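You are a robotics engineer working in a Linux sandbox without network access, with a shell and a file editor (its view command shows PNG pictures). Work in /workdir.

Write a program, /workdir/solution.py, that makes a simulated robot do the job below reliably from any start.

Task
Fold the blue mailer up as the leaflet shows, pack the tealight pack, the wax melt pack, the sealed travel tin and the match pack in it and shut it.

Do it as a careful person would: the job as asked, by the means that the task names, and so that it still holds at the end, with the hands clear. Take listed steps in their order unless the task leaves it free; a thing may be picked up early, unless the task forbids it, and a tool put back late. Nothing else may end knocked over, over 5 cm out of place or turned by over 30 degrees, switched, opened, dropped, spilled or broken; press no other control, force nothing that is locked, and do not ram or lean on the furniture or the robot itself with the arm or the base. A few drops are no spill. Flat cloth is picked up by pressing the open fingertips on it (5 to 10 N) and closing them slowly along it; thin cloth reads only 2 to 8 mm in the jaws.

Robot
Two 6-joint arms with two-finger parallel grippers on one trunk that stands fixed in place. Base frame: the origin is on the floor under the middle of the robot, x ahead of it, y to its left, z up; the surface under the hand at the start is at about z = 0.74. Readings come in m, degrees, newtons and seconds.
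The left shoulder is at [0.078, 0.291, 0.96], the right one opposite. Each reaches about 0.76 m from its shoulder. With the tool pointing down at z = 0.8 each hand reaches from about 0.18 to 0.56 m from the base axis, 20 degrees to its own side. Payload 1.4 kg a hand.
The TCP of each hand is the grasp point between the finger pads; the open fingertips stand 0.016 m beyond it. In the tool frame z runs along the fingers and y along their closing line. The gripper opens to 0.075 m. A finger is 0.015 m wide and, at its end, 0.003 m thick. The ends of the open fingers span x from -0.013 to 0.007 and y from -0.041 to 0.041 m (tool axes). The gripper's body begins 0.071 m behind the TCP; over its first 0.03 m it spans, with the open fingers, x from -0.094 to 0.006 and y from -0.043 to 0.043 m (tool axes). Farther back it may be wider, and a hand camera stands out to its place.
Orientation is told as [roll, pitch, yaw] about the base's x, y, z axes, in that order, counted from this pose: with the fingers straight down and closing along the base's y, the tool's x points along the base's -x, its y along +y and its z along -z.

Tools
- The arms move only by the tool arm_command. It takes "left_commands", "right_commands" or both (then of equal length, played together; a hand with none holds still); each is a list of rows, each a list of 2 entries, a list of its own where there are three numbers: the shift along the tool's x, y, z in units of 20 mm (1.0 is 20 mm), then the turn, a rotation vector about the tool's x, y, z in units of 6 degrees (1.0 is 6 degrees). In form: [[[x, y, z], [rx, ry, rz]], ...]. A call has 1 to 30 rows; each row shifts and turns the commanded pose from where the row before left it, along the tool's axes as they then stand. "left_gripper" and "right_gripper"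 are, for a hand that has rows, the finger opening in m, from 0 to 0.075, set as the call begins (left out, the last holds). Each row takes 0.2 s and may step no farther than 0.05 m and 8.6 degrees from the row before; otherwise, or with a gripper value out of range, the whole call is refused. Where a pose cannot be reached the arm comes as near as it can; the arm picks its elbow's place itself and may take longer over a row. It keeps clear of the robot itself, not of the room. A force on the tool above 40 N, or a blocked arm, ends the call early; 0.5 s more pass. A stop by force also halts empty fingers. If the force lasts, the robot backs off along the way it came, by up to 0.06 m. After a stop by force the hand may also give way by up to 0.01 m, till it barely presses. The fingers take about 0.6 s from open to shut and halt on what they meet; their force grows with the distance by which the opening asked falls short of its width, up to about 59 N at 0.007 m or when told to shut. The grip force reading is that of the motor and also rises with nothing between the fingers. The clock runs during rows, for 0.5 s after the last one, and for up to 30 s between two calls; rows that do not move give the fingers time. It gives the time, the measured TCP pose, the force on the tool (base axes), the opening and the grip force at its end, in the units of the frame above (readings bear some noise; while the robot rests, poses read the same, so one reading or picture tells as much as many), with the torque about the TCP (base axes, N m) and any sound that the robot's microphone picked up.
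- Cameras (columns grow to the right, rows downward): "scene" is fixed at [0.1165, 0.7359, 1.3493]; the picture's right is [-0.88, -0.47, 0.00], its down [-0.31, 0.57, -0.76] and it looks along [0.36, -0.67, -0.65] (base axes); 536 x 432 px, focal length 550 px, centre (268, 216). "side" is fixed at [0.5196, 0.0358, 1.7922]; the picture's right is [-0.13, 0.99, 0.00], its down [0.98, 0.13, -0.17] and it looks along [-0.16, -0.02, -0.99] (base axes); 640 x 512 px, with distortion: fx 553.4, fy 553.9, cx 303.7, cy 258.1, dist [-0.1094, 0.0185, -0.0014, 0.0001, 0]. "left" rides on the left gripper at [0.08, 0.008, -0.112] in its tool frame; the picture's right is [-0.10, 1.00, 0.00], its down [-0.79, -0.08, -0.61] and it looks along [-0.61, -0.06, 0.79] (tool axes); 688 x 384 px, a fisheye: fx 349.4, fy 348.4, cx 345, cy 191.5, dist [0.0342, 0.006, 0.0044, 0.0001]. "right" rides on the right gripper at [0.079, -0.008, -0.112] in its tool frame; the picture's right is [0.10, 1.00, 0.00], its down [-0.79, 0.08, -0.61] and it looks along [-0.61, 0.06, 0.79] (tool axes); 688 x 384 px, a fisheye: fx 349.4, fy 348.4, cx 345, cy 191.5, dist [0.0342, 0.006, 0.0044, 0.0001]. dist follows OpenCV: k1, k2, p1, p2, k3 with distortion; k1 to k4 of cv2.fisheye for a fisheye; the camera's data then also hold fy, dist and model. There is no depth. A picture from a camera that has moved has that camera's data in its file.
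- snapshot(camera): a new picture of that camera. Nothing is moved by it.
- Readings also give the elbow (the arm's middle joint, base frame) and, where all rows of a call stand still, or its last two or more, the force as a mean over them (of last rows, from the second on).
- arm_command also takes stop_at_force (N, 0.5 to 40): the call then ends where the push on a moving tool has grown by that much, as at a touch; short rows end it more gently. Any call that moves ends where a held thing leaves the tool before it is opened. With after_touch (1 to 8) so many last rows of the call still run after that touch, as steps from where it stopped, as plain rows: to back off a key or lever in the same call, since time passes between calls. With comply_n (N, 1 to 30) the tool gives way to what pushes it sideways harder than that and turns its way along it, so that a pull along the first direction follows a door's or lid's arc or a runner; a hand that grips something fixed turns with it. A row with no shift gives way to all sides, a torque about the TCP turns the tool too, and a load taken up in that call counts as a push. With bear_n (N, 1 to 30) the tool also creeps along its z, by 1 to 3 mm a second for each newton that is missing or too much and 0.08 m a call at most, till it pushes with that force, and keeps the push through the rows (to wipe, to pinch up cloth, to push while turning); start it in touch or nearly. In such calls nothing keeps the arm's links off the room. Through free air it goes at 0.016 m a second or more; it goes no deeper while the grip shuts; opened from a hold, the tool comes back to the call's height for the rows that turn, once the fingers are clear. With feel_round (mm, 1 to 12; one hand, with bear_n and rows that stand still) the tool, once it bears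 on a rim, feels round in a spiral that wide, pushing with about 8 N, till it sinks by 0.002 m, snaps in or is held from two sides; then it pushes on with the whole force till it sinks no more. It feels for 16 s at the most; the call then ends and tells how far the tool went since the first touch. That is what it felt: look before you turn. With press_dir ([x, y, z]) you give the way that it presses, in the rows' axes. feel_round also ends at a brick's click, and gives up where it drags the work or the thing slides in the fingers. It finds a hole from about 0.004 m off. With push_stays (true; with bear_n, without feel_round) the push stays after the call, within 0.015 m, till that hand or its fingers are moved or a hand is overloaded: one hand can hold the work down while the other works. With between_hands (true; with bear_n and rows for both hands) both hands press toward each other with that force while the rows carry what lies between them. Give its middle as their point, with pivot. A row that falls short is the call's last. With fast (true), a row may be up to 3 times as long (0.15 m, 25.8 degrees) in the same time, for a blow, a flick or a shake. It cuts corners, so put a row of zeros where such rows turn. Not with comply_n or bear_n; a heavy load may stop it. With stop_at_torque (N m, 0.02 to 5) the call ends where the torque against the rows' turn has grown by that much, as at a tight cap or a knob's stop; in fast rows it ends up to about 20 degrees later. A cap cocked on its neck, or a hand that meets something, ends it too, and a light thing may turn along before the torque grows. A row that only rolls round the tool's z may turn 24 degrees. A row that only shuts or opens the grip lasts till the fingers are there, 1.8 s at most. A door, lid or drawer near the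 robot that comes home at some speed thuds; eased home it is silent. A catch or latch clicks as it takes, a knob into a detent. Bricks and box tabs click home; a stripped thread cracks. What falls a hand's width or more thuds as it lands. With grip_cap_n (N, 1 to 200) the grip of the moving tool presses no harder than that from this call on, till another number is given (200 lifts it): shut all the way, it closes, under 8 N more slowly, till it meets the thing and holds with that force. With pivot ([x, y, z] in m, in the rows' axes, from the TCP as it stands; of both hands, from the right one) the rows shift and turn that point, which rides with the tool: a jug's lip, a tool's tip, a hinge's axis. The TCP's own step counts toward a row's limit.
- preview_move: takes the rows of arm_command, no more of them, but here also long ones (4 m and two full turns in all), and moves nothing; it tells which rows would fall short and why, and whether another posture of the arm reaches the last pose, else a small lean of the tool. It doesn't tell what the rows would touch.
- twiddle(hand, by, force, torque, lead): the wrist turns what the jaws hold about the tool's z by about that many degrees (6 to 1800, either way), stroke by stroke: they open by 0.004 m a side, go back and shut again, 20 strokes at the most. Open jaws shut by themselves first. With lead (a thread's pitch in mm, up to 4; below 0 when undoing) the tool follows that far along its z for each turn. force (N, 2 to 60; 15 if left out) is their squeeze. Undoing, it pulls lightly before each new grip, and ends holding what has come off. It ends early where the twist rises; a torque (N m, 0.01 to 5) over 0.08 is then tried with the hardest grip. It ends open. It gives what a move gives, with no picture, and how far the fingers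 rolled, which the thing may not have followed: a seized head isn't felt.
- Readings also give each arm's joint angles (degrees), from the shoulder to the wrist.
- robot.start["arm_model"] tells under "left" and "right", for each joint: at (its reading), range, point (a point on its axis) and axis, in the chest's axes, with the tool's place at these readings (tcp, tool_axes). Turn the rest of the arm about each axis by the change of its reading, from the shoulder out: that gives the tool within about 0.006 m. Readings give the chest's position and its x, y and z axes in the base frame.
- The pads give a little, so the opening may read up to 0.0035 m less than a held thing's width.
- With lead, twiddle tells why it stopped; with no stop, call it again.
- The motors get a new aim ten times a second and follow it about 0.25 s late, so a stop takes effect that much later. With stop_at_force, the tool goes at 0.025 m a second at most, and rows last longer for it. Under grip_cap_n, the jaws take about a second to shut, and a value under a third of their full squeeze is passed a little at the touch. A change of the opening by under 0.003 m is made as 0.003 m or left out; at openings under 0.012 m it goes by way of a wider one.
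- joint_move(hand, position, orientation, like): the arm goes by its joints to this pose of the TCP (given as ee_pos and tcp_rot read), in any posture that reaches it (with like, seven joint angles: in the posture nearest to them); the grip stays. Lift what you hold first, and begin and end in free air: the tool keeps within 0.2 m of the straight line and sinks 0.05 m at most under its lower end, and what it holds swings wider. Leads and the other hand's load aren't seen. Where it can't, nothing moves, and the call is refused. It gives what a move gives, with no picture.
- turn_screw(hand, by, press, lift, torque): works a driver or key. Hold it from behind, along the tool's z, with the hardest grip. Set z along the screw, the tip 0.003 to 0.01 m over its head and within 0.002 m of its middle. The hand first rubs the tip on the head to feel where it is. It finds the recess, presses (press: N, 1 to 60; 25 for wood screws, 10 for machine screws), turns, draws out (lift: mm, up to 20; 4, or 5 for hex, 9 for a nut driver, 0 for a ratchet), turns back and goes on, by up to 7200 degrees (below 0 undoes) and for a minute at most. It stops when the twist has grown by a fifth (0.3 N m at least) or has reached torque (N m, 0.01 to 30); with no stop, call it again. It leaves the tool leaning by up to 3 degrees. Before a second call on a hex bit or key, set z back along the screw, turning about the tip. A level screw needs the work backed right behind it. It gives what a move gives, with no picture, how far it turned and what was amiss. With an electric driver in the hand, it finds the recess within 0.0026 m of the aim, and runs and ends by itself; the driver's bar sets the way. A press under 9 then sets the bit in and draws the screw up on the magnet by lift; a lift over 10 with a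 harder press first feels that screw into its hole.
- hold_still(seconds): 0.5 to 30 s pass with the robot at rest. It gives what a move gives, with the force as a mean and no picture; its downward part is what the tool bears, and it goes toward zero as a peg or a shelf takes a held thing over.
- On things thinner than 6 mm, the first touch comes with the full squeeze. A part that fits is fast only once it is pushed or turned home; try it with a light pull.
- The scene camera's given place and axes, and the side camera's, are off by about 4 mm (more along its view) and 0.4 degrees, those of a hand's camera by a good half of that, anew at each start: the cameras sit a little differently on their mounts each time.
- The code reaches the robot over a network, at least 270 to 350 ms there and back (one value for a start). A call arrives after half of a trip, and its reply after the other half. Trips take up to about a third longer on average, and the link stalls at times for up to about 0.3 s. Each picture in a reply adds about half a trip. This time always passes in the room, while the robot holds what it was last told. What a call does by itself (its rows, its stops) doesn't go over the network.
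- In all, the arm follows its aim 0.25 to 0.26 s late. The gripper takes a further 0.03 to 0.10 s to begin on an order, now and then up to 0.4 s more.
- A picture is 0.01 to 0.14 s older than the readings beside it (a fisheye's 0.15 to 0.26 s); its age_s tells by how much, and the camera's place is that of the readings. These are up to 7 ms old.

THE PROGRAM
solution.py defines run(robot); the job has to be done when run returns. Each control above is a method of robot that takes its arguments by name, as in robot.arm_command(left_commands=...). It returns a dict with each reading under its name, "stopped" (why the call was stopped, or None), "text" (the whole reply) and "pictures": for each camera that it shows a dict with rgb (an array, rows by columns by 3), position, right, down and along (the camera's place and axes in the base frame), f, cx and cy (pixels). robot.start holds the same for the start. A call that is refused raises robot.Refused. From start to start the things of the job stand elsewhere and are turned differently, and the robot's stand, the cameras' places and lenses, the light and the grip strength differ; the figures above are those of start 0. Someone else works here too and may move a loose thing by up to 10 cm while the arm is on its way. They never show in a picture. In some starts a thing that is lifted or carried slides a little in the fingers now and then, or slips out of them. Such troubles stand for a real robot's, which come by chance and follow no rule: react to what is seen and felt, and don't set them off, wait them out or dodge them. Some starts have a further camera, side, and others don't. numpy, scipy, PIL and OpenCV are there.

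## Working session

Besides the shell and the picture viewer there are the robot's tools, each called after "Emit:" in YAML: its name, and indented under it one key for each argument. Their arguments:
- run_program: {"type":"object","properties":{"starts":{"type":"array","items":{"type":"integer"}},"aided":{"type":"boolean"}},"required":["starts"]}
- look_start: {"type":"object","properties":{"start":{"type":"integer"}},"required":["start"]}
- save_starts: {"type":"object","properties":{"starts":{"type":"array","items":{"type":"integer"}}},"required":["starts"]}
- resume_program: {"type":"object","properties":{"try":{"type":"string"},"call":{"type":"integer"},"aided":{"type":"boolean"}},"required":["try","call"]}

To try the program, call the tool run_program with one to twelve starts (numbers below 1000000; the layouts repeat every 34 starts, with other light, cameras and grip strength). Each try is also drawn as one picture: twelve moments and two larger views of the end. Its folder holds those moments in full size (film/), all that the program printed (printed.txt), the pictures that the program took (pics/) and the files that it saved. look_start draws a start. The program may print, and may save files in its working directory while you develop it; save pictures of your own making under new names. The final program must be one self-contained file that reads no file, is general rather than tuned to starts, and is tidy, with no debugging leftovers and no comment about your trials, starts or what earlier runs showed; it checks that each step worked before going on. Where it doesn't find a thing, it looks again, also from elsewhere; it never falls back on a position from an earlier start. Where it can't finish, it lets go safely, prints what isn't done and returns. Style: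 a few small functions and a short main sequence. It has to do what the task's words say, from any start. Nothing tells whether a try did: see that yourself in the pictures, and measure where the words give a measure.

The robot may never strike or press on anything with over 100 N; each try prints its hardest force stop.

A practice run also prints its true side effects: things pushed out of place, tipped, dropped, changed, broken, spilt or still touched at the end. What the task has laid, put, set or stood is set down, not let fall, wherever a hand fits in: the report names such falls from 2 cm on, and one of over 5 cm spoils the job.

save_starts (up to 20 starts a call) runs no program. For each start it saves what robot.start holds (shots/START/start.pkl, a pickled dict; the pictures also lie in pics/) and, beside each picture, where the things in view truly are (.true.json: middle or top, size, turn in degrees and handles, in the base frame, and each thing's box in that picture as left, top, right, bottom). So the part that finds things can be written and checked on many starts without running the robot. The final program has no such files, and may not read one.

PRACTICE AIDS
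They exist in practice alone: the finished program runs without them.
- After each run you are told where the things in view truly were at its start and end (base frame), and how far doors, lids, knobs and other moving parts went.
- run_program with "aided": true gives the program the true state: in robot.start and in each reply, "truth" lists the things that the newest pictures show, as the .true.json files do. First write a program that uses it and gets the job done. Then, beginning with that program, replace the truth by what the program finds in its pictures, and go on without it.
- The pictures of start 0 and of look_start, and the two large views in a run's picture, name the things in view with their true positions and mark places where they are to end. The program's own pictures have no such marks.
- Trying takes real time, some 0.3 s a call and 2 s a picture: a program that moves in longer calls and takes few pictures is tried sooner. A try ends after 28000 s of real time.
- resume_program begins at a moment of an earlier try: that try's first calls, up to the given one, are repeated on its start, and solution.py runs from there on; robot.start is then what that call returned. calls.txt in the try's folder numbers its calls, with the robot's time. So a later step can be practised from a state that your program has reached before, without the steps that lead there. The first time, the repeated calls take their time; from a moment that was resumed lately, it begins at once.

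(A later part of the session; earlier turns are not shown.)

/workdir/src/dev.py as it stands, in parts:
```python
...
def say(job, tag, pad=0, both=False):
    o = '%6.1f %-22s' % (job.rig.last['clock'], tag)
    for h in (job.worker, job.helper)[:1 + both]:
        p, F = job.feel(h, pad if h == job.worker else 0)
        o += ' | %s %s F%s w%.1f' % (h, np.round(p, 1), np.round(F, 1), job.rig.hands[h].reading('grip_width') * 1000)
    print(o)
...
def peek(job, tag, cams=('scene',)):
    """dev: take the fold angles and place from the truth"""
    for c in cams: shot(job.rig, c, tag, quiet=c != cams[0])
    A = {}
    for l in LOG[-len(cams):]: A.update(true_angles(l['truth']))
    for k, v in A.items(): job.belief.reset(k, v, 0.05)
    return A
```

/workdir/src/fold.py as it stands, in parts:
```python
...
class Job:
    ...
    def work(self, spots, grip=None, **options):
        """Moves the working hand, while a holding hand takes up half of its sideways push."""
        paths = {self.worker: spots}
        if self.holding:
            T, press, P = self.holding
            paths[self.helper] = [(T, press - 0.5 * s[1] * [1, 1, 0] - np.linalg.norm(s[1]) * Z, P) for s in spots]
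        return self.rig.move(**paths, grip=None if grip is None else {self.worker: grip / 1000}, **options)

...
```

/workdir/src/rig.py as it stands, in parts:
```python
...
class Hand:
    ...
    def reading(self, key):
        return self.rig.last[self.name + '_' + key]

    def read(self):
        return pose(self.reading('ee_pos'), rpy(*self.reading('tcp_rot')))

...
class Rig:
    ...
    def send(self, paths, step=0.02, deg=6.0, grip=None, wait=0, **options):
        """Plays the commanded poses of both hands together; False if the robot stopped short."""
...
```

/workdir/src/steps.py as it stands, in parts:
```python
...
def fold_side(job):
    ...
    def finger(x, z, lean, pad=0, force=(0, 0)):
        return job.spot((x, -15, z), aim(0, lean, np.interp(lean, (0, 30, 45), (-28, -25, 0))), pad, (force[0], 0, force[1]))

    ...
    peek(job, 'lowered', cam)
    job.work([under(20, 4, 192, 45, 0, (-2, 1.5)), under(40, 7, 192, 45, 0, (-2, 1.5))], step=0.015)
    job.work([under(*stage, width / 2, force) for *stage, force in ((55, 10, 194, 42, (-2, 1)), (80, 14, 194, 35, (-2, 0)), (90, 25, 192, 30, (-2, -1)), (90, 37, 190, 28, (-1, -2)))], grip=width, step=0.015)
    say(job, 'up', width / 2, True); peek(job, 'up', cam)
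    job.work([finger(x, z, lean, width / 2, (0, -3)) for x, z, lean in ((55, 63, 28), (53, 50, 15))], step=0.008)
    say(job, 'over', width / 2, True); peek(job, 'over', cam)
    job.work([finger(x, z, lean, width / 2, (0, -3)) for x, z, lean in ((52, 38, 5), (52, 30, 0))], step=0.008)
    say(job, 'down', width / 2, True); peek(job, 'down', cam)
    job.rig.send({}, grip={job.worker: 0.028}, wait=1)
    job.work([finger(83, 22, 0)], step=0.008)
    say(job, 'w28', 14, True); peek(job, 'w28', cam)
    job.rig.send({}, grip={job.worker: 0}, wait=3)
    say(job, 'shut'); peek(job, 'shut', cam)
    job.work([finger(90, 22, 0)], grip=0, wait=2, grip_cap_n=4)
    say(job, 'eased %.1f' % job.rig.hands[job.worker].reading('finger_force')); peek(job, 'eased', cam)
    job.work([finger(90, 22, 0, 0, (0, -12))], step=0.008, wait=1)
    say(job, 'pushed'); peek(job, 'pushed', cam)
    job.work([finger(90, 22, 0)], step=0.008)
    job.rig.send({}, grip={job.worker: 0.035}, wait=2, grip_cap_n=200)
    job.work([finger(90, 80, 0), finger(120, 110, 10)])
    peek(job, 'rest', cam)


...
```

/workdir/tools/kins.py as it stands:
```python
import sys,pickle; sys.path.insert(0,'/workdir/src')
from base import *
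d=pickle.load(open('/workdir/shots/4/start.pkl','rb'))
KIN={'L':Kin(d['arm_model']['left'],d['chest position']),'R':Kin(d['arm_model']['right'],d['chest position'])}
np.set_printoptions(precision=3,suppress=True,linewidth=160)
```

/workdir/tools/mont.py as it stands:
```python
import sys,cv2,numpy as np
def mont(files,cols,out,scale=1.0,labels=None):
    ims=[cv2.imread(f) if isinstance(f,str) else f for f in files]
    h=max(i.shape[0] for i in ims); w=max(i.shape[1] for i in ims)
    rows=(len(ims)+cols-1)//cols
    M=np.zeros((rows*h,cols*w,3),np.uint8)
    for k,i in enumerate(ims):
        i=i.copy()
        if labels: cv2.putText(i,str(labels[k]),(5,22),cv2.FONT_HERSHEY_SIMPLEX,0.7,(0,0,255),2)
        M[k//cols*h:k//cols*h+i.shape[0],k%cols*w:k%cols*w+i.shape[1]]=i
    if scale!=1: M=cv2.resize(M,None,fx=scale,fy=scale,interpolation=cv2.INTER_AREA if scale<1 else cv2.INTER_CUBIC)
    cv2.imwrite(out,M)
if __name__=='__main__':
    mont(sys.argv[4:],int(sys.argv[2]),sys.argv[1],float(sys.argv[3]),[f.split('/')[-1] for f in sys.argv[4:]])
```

```bash
cd /workdir; cat src/dev.py src/e1.py tools/mk.sh tools/dry.py tools/logs.py
```

```text
import pickle
LOG = []; VERBOSE = False
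np.set_printoptions(precision=4, suppress=True, linewidth=200)
SHORT = {'front wall': 'front', 'back wall': 'back', 'lid': 'lid', 'tuck flap': 'tuck'}
for _s, _n in (('L', 'left'), ('R', 'right')):
    for _k, _v in {'front ear': 'fear', 'back ear': 'bear', 'outer wall': 'outer', 'wall top': 'top', 'inner wall': 'inner', 'lid wing': 'wing'}.items():
        SHORT[_n + ' ' + _k] = _v + _s
def true_angles(truth):
    return {SHORT[t['name'][12:]]: t['now'] for t in truth or [] if t['name'][12:] in SHORT and 'now' in t}
def angles(truth):
    o = ['M%s y%s t%s' % (np.round(np.array(t['centre']) * 1000).astype(int), t['yaw'], t['tilt']) for t in truth if t['name'] == 'blue mailer']
    return ' '.join(o + ['%s=%.0f' % (k, v) for k, v in true_angles(truth).items() if abs(v) >= 1.5])
def shot(rig, cam, tag='', quiet=False):
    v = rig.view(cam)
    LOG.append(dict(tag=tag, cam=cam, pic=v[1](rig.belief.x), truth=rig.truth, true={h: H.true() for h, H in rig.hands.items()},
                    w={h: H.reading('grip_width') for h, H in rig.hands.items()}, x=rig.belief.x.copy(), cov=rig.belief.cov.copy(), clock=rig.last['clock']))
    pickle.dump(LOG[-1], open('log_%03d.pkl' % len(LOG), 'wb'))
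    if rig.truth and not quiet:
        print('  #%d' % len(LOG), tag, angles(rig.truth))
    return v
def say(job, tag, pad=0, both=False):
    o = '%6.1f %-22s' % (job.rig.last['clock'], tag)
    for h in (job.worker, job.helper)[:1 + both]:
        p, F = job.feel(h, pad if h == job.worker else 0)
        o += ' | %s %s F%s w%.1f' % (h, np.round(p, 1), np.round(F, 1), job.rig.hands[h].reading('grip_width') * 1000)
    print(o)
TIP = np.array([0.001, 0.0, 0.0153])
def truthM(truth):
    m = [t for t in truth if t['name'] == 'blue mailer'][0]
    return np.array([m['centre'][0], m['centre'][1], np.radians(m['yaw'])])
def at(M, p, R, s=0, w=0.075, F=None):
    P = apply(M, np.array(p) / 1000.)
    T = pose(P - R @ (TIP + [0, s * w / 2, 0]), R)
    return T if F is None else (T, M[:3, :3] @ np.array(F, float), P)
def save_state(rig):
    print('STATE', rig.last['clock'])
    pickle.dump(dict(x=rig.belief.x, cov=rig.belief.cov, H={h: (H.cmd, H.mount, H.shift, H.kin.__dict__) for h, H in rig.hands.items()}), open('state_%07.1f.pkl' % rig.last['clock'], 'wb'))
PARK = {'L': pose([0.28, 0.33, 0.93], rpy(0, 0, 0)), 'R': pose([0.28, -0.33, 0.93], rpy(0, 0, 0))}
def calibrate(rig):
    B = rig.belief
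    B.reset('place', truthM(rig.robot.start['truth']), [0.002, 0.002, 0.01])
    rig.move(L=PARK['L'], R=PARK['R'], step=0.04, wait=1)
    print('fixed', B.update([shot(rig, c, quiet=True) for c in ('scene', 'side') if c in rig.robot.start['pictures']], (12, 6, 3, 2)))
    c = B.place()[:3, 3]
    for h, s in (('L', 1), ('R', -1)):
        H = rig.hands[h]; vs = []; ms = []
        for dx, dy, z, lean, pitch, spin in ((0, 0.06, 0.87, 0, 0, 0), (0.06, 0.0, 0.84, 30, -15, -20), (-0.03, 0.12, 0.83, 40, 0, 20), (0.03, 0.02, 0.85, 10, -25, 60), (-0.04, 0.0, 0.86, 0, 5, 90), (0.05, 0.12, 0.82, 15, -10, 40)):
            T = pose([c[0] + dx, c[1] + s * dy, z], turn([1, 0, 0], -s * lean) @ turn([0, 1, 0], pitch) @ rpy(0, 0, -s * spin))
            if H.kin.ik(T)[1] < 5: print('skip'); continue
            rig.move(**{h: T}, step=0.03, deg=8, wait=1)
            v = shot(rig, H.name, 'cal', quiet=True)
            m = H.tip_shift(v[1](B.x))
            if m is not None:
                ms.append(m)
                if len(ms) == 1: H.shift = m; v = (v[0], H.view(rig.pic))
            before = H.true()
            n = B.update([v], (36, 24, 12, 6, 3, 2) if len(vs) < 2 else (16, 8, 4, 2)); vs.append(v)
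            if VERBOSE: print(h, n, None if m is None else (m * 1000).round(1), ((H.true() - before)[:3, 3] * 1000).round(1))
        rig.move(**{h: PARK[h]}, step=0.04, deg=8)
def load_state(robot, path):
    S = pickle.load(open(path, 'rb'))
    rig = Rig.__new__(Rig); rig.robot, rig.last, rig.belief = robot, robot.start, Belief()
    rig.belief.x, rig.belief.cov = S['x'], S['cov']; rig.hands = {}
    for h, (cmd, mount, shift, kin) in S['H'].items():
        H = rig.hands[h] = Hand.__new__(Hand); H.rig, H.name, H.cmd, H.mount, H.shift = rig, NAME[h], cmd, mount, shift
        H.kin = Kin.__new__(Kin); H.kin.__dict__.update(kin)
    return rig
def begin(robot, path=None):
    if path and robot.start['clock'] > 1: return load_state(robot, path)
    rig = Rig(robot); calibrate(rig); save_state(rig); return rig

def peek(job, tag, cams=('scene',)):
    """dev: take the fold angles and place from the truth"""
    for c in cams: shot(job.rig, c, tag, quiet=c != cams[0])
    A = {}
    for l in LOG[-len(cams):]: A.update(true_angles(l['truth']))
    for k, v in A.items(): job.belief.reset(k, v, 0.05)
    return A
def run(robot):
    rig = begin(robot, '/workdir/runs/037_start14/state_00334.1.pkl'); job = Job(rig); job.sides('L')
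    job.belief.reset('place', [0.435, 0.002, -np.pi / 2], 0.001)
    job.holding = job.spot(*GRASP, force=-12 * Z)
    stage(job)

def stage(job):
    fold_side(job); save_state(job.rig)
#!/bin/bash
# usage: mk.sh file...  -> concatenates src/base blank see rig + given files into solution.py
cd /workdir; : > solution.py; for f in base blank see rig "$@"; do grep -v '^from [a-z0-9_]* import \*' src/$f.py >> solution.py; echo >> solution.py; done; python3 -m py_compile solution.py
"""Dry run of step functions: ideal arms, prints clearances per move."""
import sys; sys.path.insert(0,'/workdir/tools')
from model import *
import fold, inspect
from fold import *
SHOW=[]
def commanded(h,sp):
    T,F,P=sp; K=KIN[h]; q,m=K.ik(T); tau=K.jac(q)[1].T@np.r_[F,np.cross(P-T[:3,3],F)]; s=tau/SPRING
    return K.fk(q+(1+FLEX)*s/max(1,np.degrees(abs(s).max())/13))[0], np.degrees(abs(s).max())
def bodygap(P):
    v=np.vstack([v for n,v in P if n not in('upper','fore')]); a,b=v[:,0]-.16,v[:,2]-.875
    return round(1000*np.where((a>0)|(b>0),np.hypot(np.maximum(a,0),np.maximum(b,0)),np.maximum(a,b)).min())
class DryHand:
    def __init__(s,h,T): s.h=h; s.kin=KIN[h]; s.sp=(T,np.zeros(3),T[:3,3]); s.w=0.075; s.name=NAME[h]
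    def true(s): return s.sp[0]
    def push(s): return s.sp[1]
    def reading(s,k): return s.w
class Dry:
    def __init__(s,x,y,yaw,**ang):
        s.belief=Belief(); s.belief.reset('place',[x,y,np.radians(yaw)],0.001); s.last={'clock':0,'stopped':None,'text':''}; s.on=True; s.n=0; s.draw=set(); s.views=((0,35),(90,5),(0,89))
        for k,v in ang.items(): s.belief.reset(k,v,1)
        s.hands={'L':DryHand('L',pose([0.28,0.33,0.93],rpy(0,0,0))),'R':DryHand('R',pose([0.28,-0.33,0.93],rpy(0,0,0)))}; s.carry=None
    def mailer(s):
        M=s.belief.place() if s.carry is None else s.hands[s.carry[0]].true()@s.carry[1]
        return mailer_parts(M,s.belief.angles())
    def move(s,grip=None,**o):
        paths={h:o[h] if isinstance(o[h],list) else [o[h]] for h in 'LR' if h in o}
        paths={h:[a if isinstance(a,tuple) else (a,np.zeros(3),a[:3,3]) for a in p] for h,p in paths.items()}
        for h,w in (grip or {}).items(): s.hands[h].w=w
        s.n+=1; worst={}
        def note(k,v,tag=''):
            if k not in worst or v<worst[k][0]: worst[k]=(v,tag)
        for i in range(max([len(p) for p in paths.values()]+[0])):
            A={h:s.hands[h].sp for h in 'LR'}; B={h:paths[h][min(i,len(paths[h])-1)] if h in paths else A[h] for h in 'LR'}
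            g=[apart(A[h][0],B[h][0]) for h in 'LR']; k=int(max(1,*[np.ceil(max(d/0.03,a/20)) for d,a in g]))
            for j in range(k):
                t=(j+1)/k
                for h in 'LR': s.hands[h].sp=(blend(A[h][0],B[h][0],t),A[h][1]*(1-t)+B[h][1]*t,A[h][2]*(1-t)+B[h][2]*t)
                if not s.on: continue
                G=s.mailer(); P={};C={}
                for h in 'LR':
                    H=s.hands[h]; P[h],q,m=arm_parts(h,H.sp[0],H.w); C[h]=P[h]
                    if np.abs(H.sp[1]).max()>0:
                        c,sprung=commanded(h,H.sp); C[h],q,m2=arm_parts(h,c,H.w); m=min(m,m2); note(h+' spring',-round(sprung))
                    if h in paths:
                        note(h+' ik',round(m),'@%d'%i); note(h+' body',bodygap(C[h])); note(h+' low',*lowest(P[h]))
                    for d,a,b in clearance(P[h],G,0.012):
                        if h in paths: note(h+' '+b+(':f' if a[:2] in('f+','f-') else ':'+a),d,'@%d'%i)
                for nm,Q in (('LR',P),('cmdLR',C)):
                    for d,a,b in clearance(Q["L"],Q["R"],0.05)[:1]: note(nm,d,a+'/'+b+'@%d'%i)
        lim={'ik':15,'body':30,'low':28,'spring':-9}
        fr=[f for f in inspect.stack()[1:] if f.function not in('work','help','hold','let_go','sweep','pinch','bear','heel')][0]
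        o=' '.join('%s=%s%s'%(k,v,t and '('+t+')') for k,(v,t) in sorted(worst.items()) if v<lim.get(k[2:],99))
        if s.on: print('%2d %s:%d'%(s.n,fr.function,fr.lineno),o)
        if s.n in s.draw: s.show()
        if -s.n in s.draw: s.show(True)
        return True
    def send(s,paths,grip=None,**o):
        for h,w in (grip or {}).items(): s.hands[h].w=w
        return True
    def show(s,cmd=False):
        G=[(s.mailer(),(230,150,70))]+[(arm_parts(h,commanded(h,s.hands[h].sp)[0] if cmd else s.hands[h].sp[0],s.hands[h].w)[0],c) for h,c in (('L',(90,200,90)),('R',(90,90,230)))]
        SHOW.extend(render(G,v,s.belief.place()[:3,3]+[0,0,0.1],1100) for v in s.views)
def load(*names):
    g=dict(vars(fold)); nop=lambda *a,**k:None
    fold.say=nop
    for n in names:
        src=''.join('\n' if l.startswith('from ') and l.strip().endswith('*') else l for l in open('/workdir/src/%s.py'%n))
        exec(compile(src,n,'exec'),g)
    g.update(say=nop,peek=nop,shot=nop,save_state=nop,look=nop); return g
def out(cols=3,sc=0.8):
    if SHOW: mont(SHOW,cols,'/workdir/view/a.png',sc)
import itertools
def grid(**kw): return [dict(zip(kw,v)) for v in itertools.product(*kw.values())]
def margins(job,hands,ang,touch,cache=None):
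    """hands: {side:(spot,w_mm)}, touch: {side: panels the fingers may touch}"""
    A={**job.belief.angles(),**{job.name(k):v for k,v in ang.items()}}; G=mailer_parts(job.belief.place(),A); P={}; o={}
    for h,(sp,w) in hands.items():
        P[h],q,m=arm_parts(h,sp[0],w/1000); o['ik']=min(o.get('ik',99),round(m)); o['body']=min(o.get('body',99),bodygap(P[h])); o['low']=min(o.get('low',99),lowest(P[h])[0])
        if m<0: return o
        t=[job.name(k) for k in touch.get(h,())]
        if h in touch:
            c=[(d,a,b) for d,a,b in clearance(P[h],G,0.025) if not(a[:2] in('f+','f-') and b in t)]
            if c and c[0][0]<o.get('card',99): o['card']=c[0][0]; o['_c']=c[0][1]+'/'+c[0][2]
    if len(P)==2:
        c=clearance(P['L'],P['R'],0.05)
        if c: o['LR']=c[0][0]; o['_lr']=c[0][1]+'/'+c[0][2]
    return o
W=dict(ik=1.3,body=1,low=0.9,card=2,LR=0.8)
def search(job,cands,states,n=6,cost=lambda c:0):
    """states(c) -> list of (hands, angles, touch)"""
    res=[]
    for c in cands:
        worst={}; floor=sorted([r[0] for r in res]+[-99]*n)[-n]
        for hands,ang,touch in states(c):
            m=margins(job,hands,ang,touch)
            for k,v in m.items():
                if k[0]!='_' and v<worst.get(k,99):
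                    worst[k]=v
                    if k=='card': worst['_c']=m['_c']
                    if k=='LR': worst['_lr']=m['_lr']
            s=min([40]+[W[k]*v for k,v in worst.items() if k[0]!='_'])-cost(c)
            if s<floor: break
        res.append((s,c,worst))
    for s,c,w in sorted(res,key=lambda r:-r[0])[:n]: print('  %.0f'%s,str(c).replace("'",''),str(w).replace("'",''))
import sys,glob,pickle; sys.path.insert(0,'/workdir/src'); sys.path.insert(0,'/workdir/tools')
from base import *
from mont import mont
def lastrun(): return sorted(glob.glob('/workdir/runs/*'))[-1]
def logs(run=None):
    if run is None: run=lastrun()
    elif isinstance(run,int): run=glob.glob('/workdir/runs/%03d_*'%run)[0]
    return [pickle.load(open(f,'rb')) for f in sorted(glob.glob(run+'/log_*.pkl'))]
if __name__=='__main__':
    a=sys.argv
    L=logs(int(a[1]) if a[1]!='-' else None)
    idx=[int(x) for x in a[4].split(',')] if len(a)>4 else range(1,len(L)+1)
    mont([L[i-1]['pic']['rgb'][...,::-1] for i in idx],int(a[2]),'/workdir/view/a.png',float(a[3]),[f"{i} {L[i-1]['tag']}" for i in idx])
```

```bash
cd /workdir; ls runs | tail -12; for r in 034 037 038 039; do echo == $r; cat runs/${r}_start14/printed.txt | cut -c1-230 | head -60; done
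```

```text
028_start14
029_start14
030_start14
031_start14
032_start14
033_start14
034_start14
035_start14
036_start14
037_start14
038_start14
039_start14
== 034
 207.2 pressed                | R [99.6 12.8 48.1] F[-1.1  2.3 -5.5] w0.0
  #1 pressed M[429   2 741] y-90.0 t0 bearR=79 front=89 fearR=85 back=92
  #3 rest M[429   2 742] y-90.0 t0 front=90 bearR=79 fearR=85
STATE 210.5
  #5 lifted M[425   7 772] y-90.0 t11 front=86 outerL=2 topL=3 back=85 bearL=-12 fearR=85 innerL=3
 219.3 under                  | R [186.2 -15.2   6. ] F[0.3 0.3 0.7] w0.0 | L [-55.7 -66.4  54.2] F[ 0.3 -0.1  1.1] w2.3
 222.2 lowered                | R [186.4 -15.4   6.2] F[0.3 0.3 0.7] w0.0 | L [-46.  -67.1  28.5] F[  0.4   0.9 -17.9] w2.3
  #6 lowered M[426   3 743] y-90.0 t1 innerR=7 topR=8 front=91 outerR=15 fearR=85 bearR=79 back=84
 226.4 up                     | R [ 70.8 -14.7  86.9] F[-2.3  0.2 -0.6] w0.0 | L [-46.1 -67.1  28.4] F[  1.6   1.  -20.2] w2.3
  #7 up M[426   3 742] y-90.0 t0 innerR=13 topR=34 front=90 outerR=90 fearR=90 bearR=90 lid=-5
 228.9 over                   | R [ 47.8 -15.8  63.3] F[ 0.7  0.6 -2.6] w55.5 | L [-46.2 -68.   28.3] F[  0.5   1.  -21. ] w2.3
  #8 over M[426   3 742] y-90.0 t0 innerR=15 topR=83 front=90 fearR=89 outerR=84 bearR=88 back=82
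 232.1 w54                    | R [ 45.2 -18.5  40. ] F[ 0.2  0.1 -3.1] w55.5 | L [-46.3 -68.8  27.9] F[  0.5   1.  -22.9] w2.3
  #9 w54 M[426   3 742] y-90.0 t0 innerR=40 topR=81 fearR=90 outerR=90 front=90 bearR=93 back=83
 235.2 w44                    | R [ 54.5 -20.8  27.3] F[ 0.4  0.1 -2.9] w43.7 | L [-46.3 -68.8  27.9] F[  0.5   1.  -22.9] w2.3
  #10 w44 M[426   3 742] y-90.0 t0 innerR=46 fearR=89 outerR=88 topR=92 front=90 bearR=89 back=85
 238.2 w30                    | R [ 66.9 -21.3  22.6] F[ 0.6 -0.7 -1.6] w29.6 | L [-46.3 -68.8  27.9] F[  0.5   1.  -22.9] w2.3
  #11 w30 M[426   3 742] y-90.0 t0 fearR=90 innerR=56 outerR=90 topR=98 front=90 bearR=90 back=86
 241.0 w18                    | R [ 76.  -22.2  21.6] F[ 1.7 -0.5 -0.5] w20.5 | L [-46.2 -68.9  27.9] F[  0.5   1.1 -22.9] w2.3
  #12 w18 M[426   3 742] y-90.0 t0 fearR=90 innerR=79 outerR=90 topR=85 front=90 bearR=90 back=86
 243.3 shut                   | R [ 90.2 -22.4  22. ] F[ 0.8 -0.  -1.6] w8.7 | L [-46.1 -68.9  27.9] F[  0.4   1.  -22.9] w2.3
  #13 shut M[426   3 742] y-90.0 t0 fearR=90 innerR=110 outerR=90 topR=70 front=90 bearR=90 back=86
  #14 rest M[426   3 742] y-90.0 t0 topR=70 front=90 fearR=90 innerR=109 outerR=90 bearR=90
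STATE 247.0
== 037
 254.2 shut                   | R [ 91.7 -14.9  24.5] F[-0.3 -0.  -0.4] w9.9
  #1 shut M[427   3 742] y-90.0 t0 innerR=110 fearR=90 outerR=90 topR=69 bearR=90 front=91 back=86
  !! 257.2 None ['heard: click, click']
 257.2 down                   | R [ 91.3 -19.9  14.9] F[ 0.5 -0.7 -8.1] w9.5
  #2 down M[427   3 742] y-90.0 t0 fearR=90 outerR=90 innerR=100 topR=80 front=91 bearR=90 back=88
 267.1 ridge                  | R [ 88.1 -12.4  62.6] F[-0.4  1.6 -9.3] w4.9
  #3 ridge M[427   3 741] y-90.0 t0 topR=80 innerR=99 outerR=90 front=91 fearR=90 bearR=90 back=88
 271.8 ridge                  | R [ 87.9 -12.9  62.1] F[ -0.4   1.8 -16.9] w4.9
  #4 ridge M[427   3 741] y-90.0 t0 topR=80 innerR=99 outerR=90 front=91 fearR=90 bearR=90 back=88
  #5 rest M[427   3 742] y-90.0 t0 front=91 topR=80 fearR=90 outerR=90 innerR=99 bearR=90
  #6 free M[427   3 741] y-90.0 t0 topR=80 fearR=90 outerR=90 innerR=99 bearR=90
  #7 swapped M[434   3 742] y-90.0 t0 fearR=90 front=90 innerR=99 outerR=90 topR=80 bearR=90
STATE 290.2
  #8 ready M[434   3 742] y-90.0 t0 bearL=-12 fearR=90 front=90 innerR=99 outerR=90 topR=80 bearR=90
 297.1 bear 10>17.8 T1.0      | L [130.   53.   12.9] F[ 0.7 -1.   1.1] w0.0
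 300.2 bear 70>68.9 T0.5      | L [109.7  24.9  19.7] F[ 0.4 -1.6  1.6] w0.0
 303.9 bear 130>130.8 T1.8    | L [66.1 23.  21.3] F[-1.1  1.4 -1.6] w0.0
 305.5 bear 145>156.2 T1.9    | L [51.3 36.7 27.2] F[-1.1  1.5 -1.5] w0.0
  #9 pushed M[434   3 742] y-90.0 t0 bearL=154 fearR=90 front=90 back=89 innerR=99 outerR=90 topR=80 bearR=90
  #11 rest M[434   3 742] y-90.0 t0 fearR=90 front=90 innerR=99 outerR=90 topR=80 bearL=82
  #12 ready M[434   3 742] y-90.0 t0 fearR=90 front=90 innerR=99 outerR=90 topR=80 bearL=82
 317.9 fear 35>43.9 T1.9      | L [122.2 -36.   18.8] F[-0.7  1.8 -1.3] w0.0
 320.8 fear 95>104.1 T1.5     | L [ 85.7 -15.4  19.6] F[-1.5  0.6 -1.6] w0.0
 323.0 fear 145>151.1 T0.6    | L [ 54.1 -31.6  15.7] F[-0.6 -0.3 -0.5] w0.0
  #13 pushed M[435   2 742] y-90.0 t0 fearL=161 fearR=90 front=90 innerR=99 outerR=90 topR=80 bearL=82 back=89
  #15 rest M[435   2 742] y-90.0 t0 fearR=90 front=90 innerR=99 outerR=90 topR=80 fearL=86 bearR=90
 330.9 pressed                | L [96.6 11.9 44.6] F[-0.3  0.9 -3.4] w0.0
  #16 pressed M[435   2 741] y-90.0 t0 bearL=83 fearR=90 fearL=86 front=90 innerR=99 outerR=90 topR=80
  #18 rest M[435   2 742] y-90.0 t0 fearR=90 front=90 innerR=99 outerR=90 topR=80 bearL=82 fearL=86
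STATE 334.1
  #20 lifted M[427  -3 772] y-90.0 t11 fearR=90 front=90 innerR=99 outerR=90 topR=80 back=90 fearL=86
 342.9 under                  | L [186.1 -13.9   8.2] F[-0.4  0.3  0.1] w0.0 | R [-61.8 -62.4  49.7] F[-0.5 -0.5  2.3] w2.3
 345.5 lowered                | L [186.4 -14.2   8.1] F[-0.5  0.4  0.1] w0.0 | R [-51.5 -59.9  26.3] F[  0.9   1.4 -17.2] w2.3
  #21 lowered M[433   1 742] y-90.0 t0 innerL=8 fearR=90 topL=9 front=90 innerR=99 outerR=90 topR=80 outerL=16 fearL=86 bearL=82
 349.8 up                     | L [ 68.8 -12.5  88.5] F[-2.4  0.2 -1. ] w0.0 | R [-50.8 -60.2  26.2] F[  2.    1.6 -19.2] w2.3
  #22 up M[433   1 742] y-90.0 t0 innerL=13 fearR=90 topL=37 front=90 innerR=99 outerR=90 topR=80 fearL=90 outerL=90 bearL=90
 352.4 over                   | L [ 45.5 -15.   63.9] F[ 0.5  0.5 -2.9] w55.9 | R [-52.8 -59.1  25.9] F[  1.2   1.8 -20.3] w2.3
  #23 over M[433   1 741] y-90.0 t0 innerL=12 topL=87 fearR=90 fearL=89 outerL=83 front=90 innerR=99 outerR=90 topR=80 bearL=89
 355.5 w54                    | L [ 46.8 -14.3  61.3] F[ -2.3   4.7 -12.7] w55.9 | R [-51.7 -59.9  25.9] F[  1.2   1.9 -20.1] w2.3
  #24 w54 M[433   1 741] y-90.0 t0 innerL=10 topL=91 fearR=90 fearL=89 outerL=84 front=90 innerR=99 outerR=90 topR=80 bearL=89
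 359.4 w44                    | L [ 56.5 -14.7  60.3] F[ -3.8   8.1 -19.8] w44.8 | R [-51.7 -59.7  25.9] F[  1.1   1.8 -20.1] w2.3
  #25 w44 M[433   1 741] y-90.0 t0 innerL=9 topL=94 fearR=90 fearL=89 outerL=84 front=90 innerR=99 outerR=90 topR=80 bearL=89
 362.6 w28                    | L [ 68.9 -15.1  61.1] F[ -4.1  10.  -23.4] w28.1 | R [-51.8 -59.6  25.8] F[  1.1   1.8 -20. ] w2.3
  #26 w28 M[433   1 741] y-90.0 t0 topL=94 innerL=7 fearR=90 fearL=89 outerL=87 front=90 innerR=99 outerR=90 topR=80 bearL=89
 371.1 shut                   | L [ 83.8 -14.2  62.8] F[ -3.9  11.6 -23.1] w19.8
  #27 shut M[433   1 741] y-90.0 t0 topL=93 innerL=6 fearR=90 fearL=90 outerL=90 front=90 innerR=99 outerR=90 topR=80 bearL=90
 374.1 down                   | L [ 84.3 -15.7  58.7] F[ -3.7  11.4 -34.4] w18.6
  #28 down M[433   1 741] y-90.0 t0 topL=93 innerL=6 fearR=90 fearL=90 outerL=90 front=90 innerR=99 outerR=90 topR=80 bearL=90
 384.8 ridge                  | L [88.5 -9.  64. ] F[-0.2  1.2 -9.6] w6.1
  #29 ridge M[434   1 741] y-90.0 t0 innerL=9 topL=96 fearR=90 fearL=88 outerL=71 front=90 innerR=99 outerR=90 topR=80 bearL=88
 389.6 ridge                  | L [ 87.8 -10.2  63.5] F[ -0.2   1.5 -17.7] w6.1
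  #30 ridge M[434   1 741] y-90.0 t0 innerL=10 topL=96 fearR=90 fearL=88 outerL=71 front=90 innerR=99 outerR=90 topR=80 bearL=88
  #31 rest M[434   1 741] y-90.0 t0 fearR=90 innerL=2 front=90 innerR=99 outerR=90 topR=80 topL=56 fearL=87 outerL=52
STATE 392.9
== 038
  #1 lowered M[441  -1 742] y-90.0 t0 innerL=8 fearR=90 topL=9 front=90 innerR=99 outerR=90 topR=80 outerL=16 fearL=86 bearL=82
 351.0 up                     | L [ 58.8 -13.8  78.1] F[-1.3  0.6 -2.8] w46.4 | R [-51.9 -59.8  25.9] F[  1.5   1.7 -19.2] w2.3
  #2 up M[441  -1 742] y-90.0 t0 topL=57 innerL=13 fearR=90 fearL=90 outerL=90 front=90 innerR=99 outerR=90 topR=80 bearL=90
 353.5 over                   | L [ 54.7 -14.   50.5] F[-0.4  0.5 -3.8] w46.0 | R [-51.9 -60.9  26.1] F[  1.2   1.9 -20.3] w2.3
  #3 over M[441  -1 741] y-90.0 t0 topL=99 fearL=90 innerL=12 outerL=90 fearR=90 front=90 bearL=90 innerR=99 outerR=90 topR=80
 355.4 down                   | L [ 49.3 -13.   31.2] F[ 0.9  0.3 -2.8] w46.4 | R [-52.  -60.8  26.1] F[  1.2   1.9 -20.3] w2.3
  #4 down M[441  -1 741] y-90.0 t0 innerL=31 fearL=90 topL=100 outerL=90 fearR=90 front=90 bearL=90 innerR=99 outerR=90 topR=80
 358.9 w28                    | L [ 67.2 -12.   29.4] F[-0.3  0.  -1.3] w27.4 | R [-52.1 -60.9  26.1] F[  1.2   1.7 -18.4] w2.3
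  #5 w28 M[441  -1 741] y-90.0 t0 fearL=90 innerL=52 outerL=90 topL=99 fearR=90 bearL=90 front=90 innerR=99 outerR=90 topR=80
 362.3 w14                    | L [ 78.4 -12.6  29.6] F[ 0.6  0.7 -0.6] w17.1 | R [-52.1 -60.   26.2] F[  1.2   1.7 -17.4] w2.3
  #6 w14 M[442  -1 742] y-90.0 t0 fearL=90 innerL=83 outerL=90 topL=83 fearR=90 bearL=90 front=90 innerR=99 outerR=90 topR=80
 364.6 shut                   | L [ 85.7 -12.5  29.5] F[ 0.5  0.6 -0.6] w17.9
  #7 shut M[442  -1 741] y-90.0 t0 fearL=90 innerL=82 outerL=89 topL=84 fearR=90 bearL=90 front=90 innerR=99 outerR=90 topR=80
 367.9 pushed                 | L [ 84.5 -13.   29.6] F[  0.1   1.5 -14. ] w17.9
  #8 pushed M[442  -1 741] y-90.0 t0 fearL=90 innerL=81 outerL=89 topL=84 fearR=90 bearL=90 front=90 innerR=99 outerR=90 topR=80
  #9 rest M[442  -1 742] y-90.0 t0 fearR=90 front=90 innerL=47 innerR=99 outerR=90 topR=80 topL=58 fearL=87 outerL=52
STATE 374.8
== 039
  #1 lowered M[441  -1 742] y-90.0 t0 innerL=8 topL=9 front=90 innerR=99 outerR=90 topR=80 outerL=15 fearL=86 bearL=82 back=90
 351.0 up                     | L [ 59.9 -13.4  78.8] F[-2.1  1.3 -3.7] w46.4 | R [-52.4 -59.6  26.5] F[  1.7   1.7 -19.7] w2.3
  #2 up M[441  -1 742] y-90.0 t0 topL=56 innerL=13 fearL=90 outerL=90 front=90 innerR=99 outerR=90 topR=80 bearL=90
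 353.5 over                   | L [ 54.3 -13.8  50.4] F[ 0.   0.4 -3.5] w46.0 | R [-53.  -60.2  25.9] F[  1.2   1.8 -20.3] w2.3
  #3 over M[441  -1 741] y-90.0 t0 topL=99 fearL=90 innerL=12 outerL=90 front=90 bearL=90 innerR=99 outerR=90 topR=80
 355.4 down                   | L [ 48.1 -13.3  32.8] F[ 1.   0.4 -3.3] w46.4 | R [-53.  -60.2  25.9] F[  1.2   1.8 -20.3] w2.3
  #4 down M[441  -1 741] y-90.0 t0 innerL=30 fearL=90 topL=100 outerL=90 front=90 bearL=90 innerR=99 outerR=90 topR=80 back=89
 359.3 w28                    | L [ 68.1 -11.5  28.1] F[-0.7  1.3 -3.1] w26.6 | R [-52.9 -60.   26.4] F[  1.2   1.6 -17.5] w2.3
  #5 w28 M[441  -1 741] y-90.0 t0 fearL=90 innerL=55 outerL=90 topL=99 bearL=90 front=90 innerR=99 outerR=90 topR=80 back=89
 361.5 shut                   | L [ 83.9 -11.8  27.5] F[-0.3  1.4 -2.7] w18.6
  #6 shut M[442  -1 741] y-90.0 t0 fearL=90 innerL=79 outerL=90 topL=85 bearL=90 front=90 innerR=99 outerR=90 topR=80 back=89
 363.9 eased 3.9              | L [ 85.1 -11.6  28.1] F[ 0.4  1.6 -2.6] w16.0
  #7 eased M[442  -2 741] y-91.0 t0 fearL=90 innerL=91 outerL=89 topL=78 bearL=90 front=90 innerR=99 outerR=90 topR=80
 366.9 pushed                 | L [ 84.  -12.8  25.7] F[  0.3   1.1 -13.3] w16.3
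  #8 pushed M[441  -3 741] y-91.0 t0 fearL=90 innerL=91 outerL=89 topL=78 bearL=90 front=90 innerR=99 outerR=90 topR=80
  #9 rest M[439  -3 742] y-90.0 t1 front=90 innerR=99 innerL=53 outerR=90 topL=58 topR=80 fearL=87 outerL=52 bearL=86
STATE 373.5
```

```bash
cd /workdir; python3 tools/logs.py - 3 0.7; cat tools/model.py
```

```text
import sys; sys.path.insert(0,'/workdir/tools'); sys.path.insert(0,'/workdir/src')
from kins import *
from blank import *
from scipy.spatial import ConvexHull, cKDTree
def boxv(x,y,z): return np.array([[a,b,c] for a in x for b in y for c in z],float)
def cyl(a,b,r,n=10):
    a,b=np.array(a,float),np.array(b,float); d=unit(b-a); u=unit(np.cross(d,[.3,.5,.8])); v=np.cross(d,u)
    return np.array([p+r*(np.cos(t)*u+np.sin(t)*v) for p in (a,b) for t in np.arange(n)*2*np.pi/n])
SECT=[(16,-6,2.5),(-10,-31,7.5),(-30,-50,15),(-50,-70,26),(-58,-78,29),(-72,-80,29)]
def hand_parts(w,h='L'):
    w=w*1000; P=[]
    for s in (-1,1):
        for (z0,x0,t0),(z1,x1,t1) in zip(SECT,SECT[1:]):
            P.append(('f%+d'%s,np.vstack([boxv((x0,7),(s*w/2,s*(w/2+t0)),(z0,)),boxv((x1,7),(s*w/2,s*(w/2+t1)),(z1,))])))
    P.append(('rail',boxv((-94,7),(-45,45),(-100,-71))))
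    P.append(('motor',cyl((-44,0,-100),(-44,0,-170),30)))
    y=8 if h=='L' else -8
    P.append(('rod',cyl((-15,0,-128),(85,y,-121),5,6)))
    P.append(('cam',boxv((-12,12),(-12,12),(-12,12))@turn([0,1,0],37).T+[87,y,-121]))
    return [(n,v/1000) for n,v in P]
def arm_parts(h,T,w,q0=None):
    K=KIN[h]; q,m=K.ik(T,q0); F,pts,ax=K.fk(q)
    P=[(n,apply(T,v)) for n,v in hand_parts(w,h)]
    wc=apply(T,[-0.044,0,-0.166])
    P.append(('j6',cyl(wc-0.03*unit(pts[4]-wc),pts[4]+0.04*unit(pts[4]-wc),0.033)))
    P.append(('j5',cyl(pts[3]-0.038*ax[3],pts[3]+0.038*ax[3],0.035)))
    P.append(('j56',cyl(pts[3],pts[4],0.033)))
    P.append(('fore',cyl(pts[2],pts[3],0.038)))
    P.append(('upper',cyl(pts[1],pts[2],0.042)))
    return P,q,m
def mailer_parts(M,ang):
    Ps=panel_poses(ang); out=[]
    for n,(_,_,_,o) in PANELS.items():
        v=np.array([[x/1000,y/1000,z] for x,y in o for z in (0,CARD)])
        out.append((n,apply(M@Ps[n],v)))
    return out
def gjk(A,B):
    # distance between convex hulls (Gilbert's algorithm with small QP)
    from scipy.optimize import nnls
    S=[A[0]-B[0]]; v=S[0]
    for _ in range(30):
        p=A[np.argmin(A@v)]-B[np.argmax(B@v)]
        if v@v-v@p<1e-9+1e-3*(v@v): break
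        S.append(p); W=np.array(S)
        l,_=nnls(np.vstack([W.T*100,np.ones(len(W))*10]),[0,0,0,10]); l/=l.sum()
        v=l@W; S=[s for s,k in zip(S,l) if k>1e-9]
        if v@v<1e-10: return 0.0
    return float(np.linalg.norm(v))
def clearance(P,Q,limit=0.04,skip=()):
    out={}
    for n,a in P:
        lo,hi=a.min(0),a.max(0)
        for m,b in Q:
            if (n,m) in skip: continue
            if np.linalg.norm(np.maximum(0,np.maximum(lo-b.max(0),b.min(0)-hi)))>limit: continue
            d=gjk(a,b)
            if d<limit: out[n,m]=min(out.get((n,m),1),d)
    return sorted((round(d*1000),k[0],k[1]) for k,d in out.items())
def lowest(P): 
    return sorted((round((v[:,2].min()-0.74)*1000),n) for n,v in P if not n.startswith('f') )[0]
def render(groups,view,centre,scale=1400,size=(520,440)):
    az,el=np.radians(view); d=np.array([np.cos(el)*np.cos(az),np.cos(el)*np.sin(az),-np.sin(el)])
    r=np.array([np.sin(az),-np.cos(az),0]); dn=np.cross(d,r); B=np.array([r,dn,d])
    W,H=size; img=np.full((H,W,3),235,np.uint8); zb=np.full((H,W),9.,np.float32)
    for parts,col in groups:
        for n,v in parts:
            try: hull=ConvexHull(v)
            except Exception: continue
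            c=(v-centre)@B.T; uv=c[:,:2]*scale+[W/2,H/2]
            for tri,eq in zip(hull.simplices,hull.equations):
                nn=B@eq[:3]
                if nn[2]>-1e-3: continue
                t=uv[tri]; x0,y0=np.maximum(np.floor(t.min(0)).astype(int),0); x1,y1=np.minimum(np.ceil(t.max(0)).astype(int)+1,[W,H])
                if x1<=x0 or y1<=y0: continue
                m=np.zeros((y1-y0,x1-x0),np.uint8); cv2.fillConvexPoly(m,np.round((t-[x0,y0])*16).astype(np.int32),1,shift=4)
                X,Y=np.meshgrid(np.arange(x0,x1),np.arange(y0,y1))
                z=c[tri[0],2]-(nn[0]*(X-t[0,0])+nn[1]*(Y-t[0,1]))/scale/nn[2]
                z=np.clip(z,c[tri,2].min(),c[tri,2].max())
                k=(m>0)&(z<zb[y0:y1,x0:x1]); zb[y0:y1,x0:x1][k]=z[k]
                img[y0:y1,x0:x1][k]=np.array(col)*(0.55+0.45*abs(nn@unit([.4,.5,.75])))
    e=(np.abs(cv2.Laplacian(np.minimum(zb,1),cv2.CV_32F))>0.004); img[e]=img[e]//2
    return img
def check(M,ang,L=None,R=None,wl=0,wr=0,show=None,views=((0,35),(90,5),(0,89)),quiet=False):
    G=[(mailer_parts(M,ang),(230,150,70))]; A={}; s=''
    for h,T,w,col in (('L',L,wl,(90,200,90)),('R',R,wr,(90,90,230))):
        if T is None: continue
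        P,q,m=arm_parts(h,T,w); A[h]=P; G.append((P,col))
        s+=f" {h}: m{m:.0f} low{lowest(P)} {[c for c in clearance(P,G[0][0],0.012)][:6]}"
    if len(A)==2: s+=f" LR {clearance(A['L'],A['R'])[:3]}"
    if not quiet: print(s.replace("'",""))
    ims=[render(G,v,M[:3,3]+[0,0,0.07]) for v in views] if show is not None else None
    if show is not None: show+=ims
    return s
TIP=np.array([0.001,0,0.016])
def at(M,p,R,s=0,w=0):
    return pose(apply(M,np.array(p)/1000.)-R@(TIP+[0,s*w/2,0]),R)
from mont import mont
```

View /workdir/view/a.png

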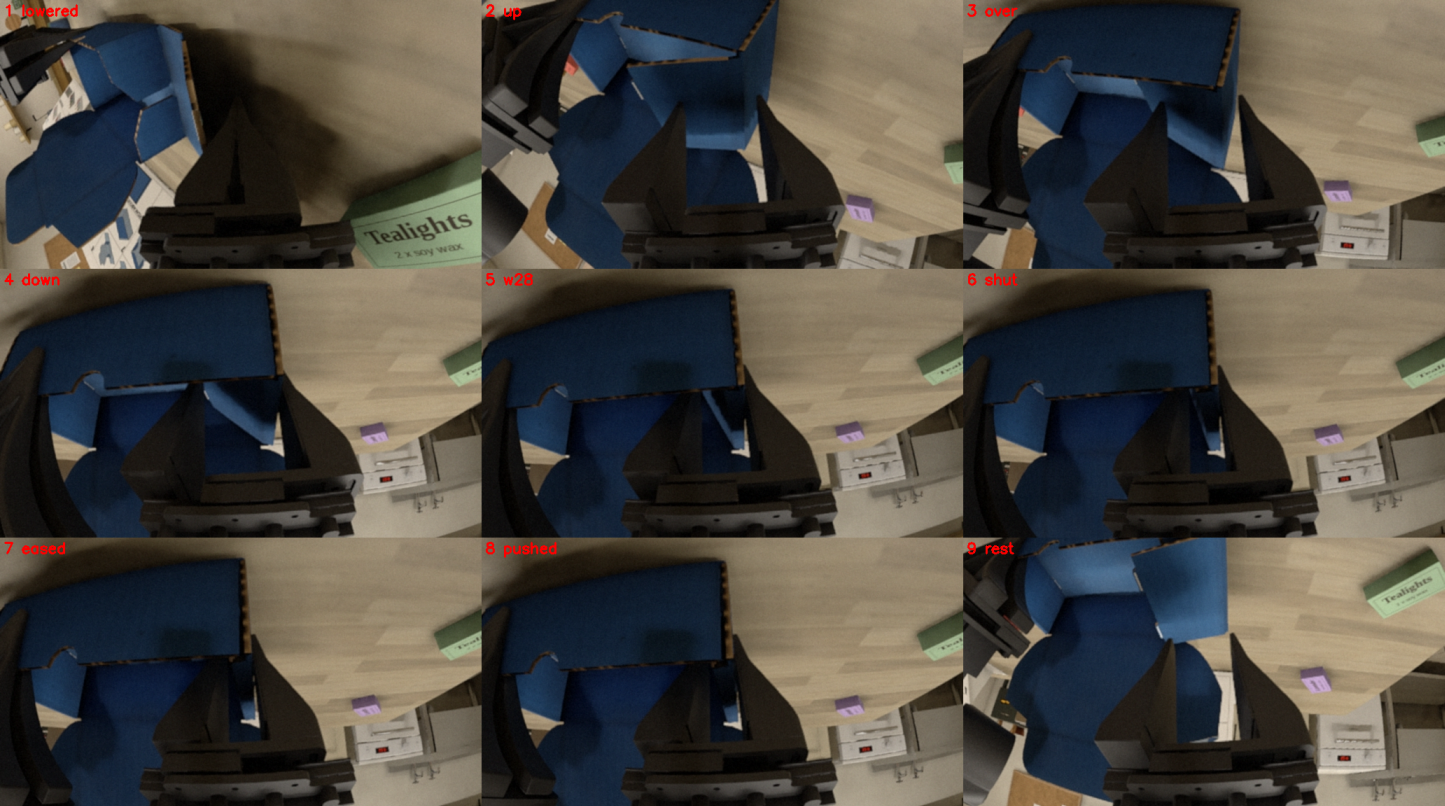

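```bash
cd /workdir; python3 - <<'E'
s=open('src/steps.py').read()
a=s.index("    job.rig.send({}, grip={job.worker: 0.028}, wait=1)")
b=s.index("    job.rig.send({}, grip={job.worker: 0.035}")
s=s[:a]+'''    job.work([finger(80, 24, 0, 0, (0, -2))], grip=28, step=0.004)
    job.work([finger(82, 12, 0, 0, (0, -4))], step=0.006)
    say(job, 'w28', 14, True); peek(job, 'w28', cam)
    job.work([finger(88, 12, 0)], grip=0, wait=4)
    say(job, 'shut'); peek(job, 'shut', cam)
    job.work([finger(90, 12, 0)], grip=0, wait=2, grip_cap_n=4)
    say(job, 'eased %.1f' % job.rig.hands[job.worker].reading('finger_force')); peek(job, 'eased', cam)
    job.work([finger(90, 12, 0, 0, (0, -12))], step=0.008, wait=1)
    say(job, 'pushed'); peek(job, 'pushed', cam)
    job.work([finger(90, 12, 0)], step=0.008)
'''+s[b:]
open('src/steps.py','w').write(s)
E
tools/mk.sh dev fold steps e1
```

```text
(no output)
```

Emit:
resume_program:
  try: "037_start14"
  call: 195
  aided: true

```text
start 14: the program ran to its end; ended at 374 s after 25 calls; force stops 0; side effects: sampler box front is still touched; sampler box right inner is still touched; picture: runs/040_start14/film.png
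truly, at the start (base frame, m): blue mailer middle [0.435, -0.082, 0.741], turned 2.0 degrees; tealight pack middle [0.445, 0.307, 0.749], turned 145.0 degrees; blue mailer inside top [0.435, -0.078, 0.743], turned 2.0 degrees; wax melt pack middle [0.692, 0.286, 0.749], turned -147.0 degrees; sealed travel tin middle [0.583, -0.344, 0.75], turned 106.0 degrees; match pack middle [0.487, -0.296, 0.748], turned 131.0 degrees; blue votive cup middle [0.39, -0.51, 0.766], turned -90.0 degrees; green votive cup middle [0.39, -0.61, 0.766], turned -90.0 degrees; white votive cup middle [0.49, -0.51, 0.766], turned -90.0 degrees; red votive cup middle [0.49, -0.61, 0.766], turned -90.0 degrees; blue mailer left lid wing middle [0.325, 0.09, 0.741], turned to 0.0 degrees (shut 90.0, open 0.0); blue mailer left back ear middle [0.316, 0.001, 0.741], turned to 0.0 degrees (shut 90.0, open 0.0); blue mailer lid middle [0.429, 0.093, 0.741], turned to -0.0 degrees (shut 90.0, open 0.0); blue mailer left inner wall middle [0.249, -0.089, 0.741], turned to -0.0 degrees (shut 90.0, open 0.0); blue mailer left wall top middle [0.281, -0.088, 0.741], turned to -0.0 degrees (shut 90.0, open 0.0); blue mailer tuck flap middle [0.426, 0.175, 0.741], turned to -0.0 degrees (shut 90.0, open 0.0)
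truly, at the end (base frame, m): blue mailer middle [0.439, -0.002, 0.742], turned -90.0 degrees; tealight pack middle [0.445, 0.307, 0.749], turned 145.0 degrees; blue mailer inside top [0.443, -0.002, 0.744], turned -90.0 degrees; wax melt pack middle [0.692, 0.286, 0.749], turned -147.0 degrees; sealed travel tin middle [0.583, -0.344, 0.75], turned 106.0 degrees; match pack middle [0.56, -0.277, 0.748], turned 130.0 degrees; blue mailer front wall middle [0.38, -0.002, 0.77], turned to 90.1 degrees (shut 90.0, open 0.0); blue mailer right inner wall middle [0.439, -0.089, 0.773], turned to 98.8 degrees (shut 90.0, open 0.0); blue mailer right outer wall middle [0.439, -0.096, 0.771], turned to 89.6 degrees (shut 90.0, open 0.0); blue mailer left inner wall middle [0.439, 0.097, 0.799], turned to 62.9 degrees (shut 90.0, open 0.0); blue mailer left wall top middle [0.439, 0.126, 0.791], turned to 54.8 degrees (shut 90.0, open 0.0); blue mailer right wall top middle [0.439, -0.092, 0.801], turned to 80.4 degrees (shut 90.0, open 0.0); blue mailer left lid wing middle [0.504, 0.101, 0.859], turned to 0.0 degrees (shut 90.0, open 0.0); blue mailer left front ear middle [0.406, 0.089, 0.77], turned to 86.9 degrees (shut 90.0, open 0.0); blue mailer left outer wall middle [0.439, 0.109, 0.765], turned to 51.5 degrees (shut 90.0, open 0.0); blue mailer left back ear middle [0.472, 0.089, 0.77], turned to 86.3 degrees (shut 90.0, open 0.0)
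truly, parts that move: blue mailer left lid wing turns from 90 (shut) to 0 (open) degrees: 0 at the start, 0 to 0 on the way, 0 at the end; blue mailer left back ear turns from 90 (shut) to 0 (open) degrees: 0 at the start, 0 to 90 on the way, 86.3 at the end; blue mailer lid turns from 90 (shut) to 0 (open) degrees: -0 at the start, -5.3 to -0 on the way, -5.3 at the end; blue mailer left inner wall turns from 90 (shut) to 0 (open) degrees: -0 at the start, -0 to 111 on the way, 62.9 at the end; blue mailer left wall top turns from 90 (shut) to 0 (open) degrees: -0 at the start, -0 to 99.5 on the way, 54.8 at the end; blue mailer tuck flap turns from 90 (shut) to 0 (open) degrees: -0 at the start, -0 to -0 on the way, -0 at the end; blue mailer front wall turns from 90 (shut) to 0 (open) degrees: 90 at the start, 90 to 90.8 on the way, 90.1 at the end; blue mailer right inner wall turns from 90 (shut) to 0 (open) degrees: 98.9 at the start, 98.8 to 98.9 on the way, 98.8 at the end
  #1 lowered M[441  -1 742] y-90.0 t0 innerL=8 topL=9 front=90 innerR=99 outerR=90 topR=80 outerL=15 fearL=86 bearL=82 back=90
 350.9 up                     | L [ 58.9 -13.5  77.9] F[-1.4  0.5 -2.7] w46.0 | R [-52.6 -60.2  26.2] F[  1.8   1.8 -19.7] w2.3
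  #2 up M[441  -1 741] y-90.0 t0 topL=57 innerL=13 fearL=90 outerL=90 front=90 innerR=99 outerR=90 topR=80 bearL=90
 353.5 over                   | L [ 54.7 -13.6  50.7] F[ 0.1  0.4 -3.6] w46.0 | R [-52.3 -61.4  26.1] F[  1.3   1.9 -20.5] w2.3
  #3 over M[441  -1 741] y-90.0 t0 topL=99 fearL=90 innerL=13 outerL=90 front=90 bearL=90 innerR=99 outerR=90 topR=80
 355.3 down                   | L [ 47.6 -13.8  31.1] F[ 1.2 -0.1 -2.4] w46.4 | R [-52.3 -61.4  26.1] F[  1.3   1.9 -20.5] w2.3
  #4 down M[441  -1 741] y-90.0 t0 innerL=31 fearL=90 topL=99 outerL=90 front=90 bearL=90 innerR=99 outerR=90 topR=80 back=89
 359.2 w28                    | L [ 67.3 -14.3  12. ] F[ 0.1  0.4 -4. ] w28.1 | R [-52.5 -62.1  25.6] F[  1.2   1.9 -21.3] w2.3
  #5 w28 M[441  -1 742] y-90.0 t0 fearL=90 innerL=62 outerL=89 topL=98 bearL=90 front=90 innerR=99 outerR=90 topR=80 back=89
 361.4 shut                   | L [ 90.5 -13.5  13. ] F[-0.4  0.5 -0.7] w8.7
  #6 shut M[441  -2 742] y-90.0 t0 fearL=90 outerL=90 innerL=111 topL=69 bearL=90 front=90 innerR=99 outerR=90 topR=80 back=89
 363.2 eased 32.4             | L [ 90.2 -13.9  12.9] F[-0.2  0.6 -0.7] w8.7
  #7 eased M[441  -2 741] y-90.0 t0 fearL=90 outerL=90 innerL=111 topL=69 bearL=90 front=90 innerR=99 outerR=90 topR=80 back=89
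 366.4 pushed                 | L [ 88.1 -15.1  12.4] F[  0.1   0.7 -12.4] w8.7
  #8 pushed M[441  -2 741] y-91.0 t0 fearL=90 outerL=90 innerL=111 topL=69 bearL=90 front=90 innerR=99 outerR=90 topR=80 back=89
  #9 rest M[439  -2 742] y-90.0 t0 front=90 innerR=99 outerR=90 innerL=63 topL=55 topR=80 fearL=87 outerL=52 bearL=86
STATE 373.1
```

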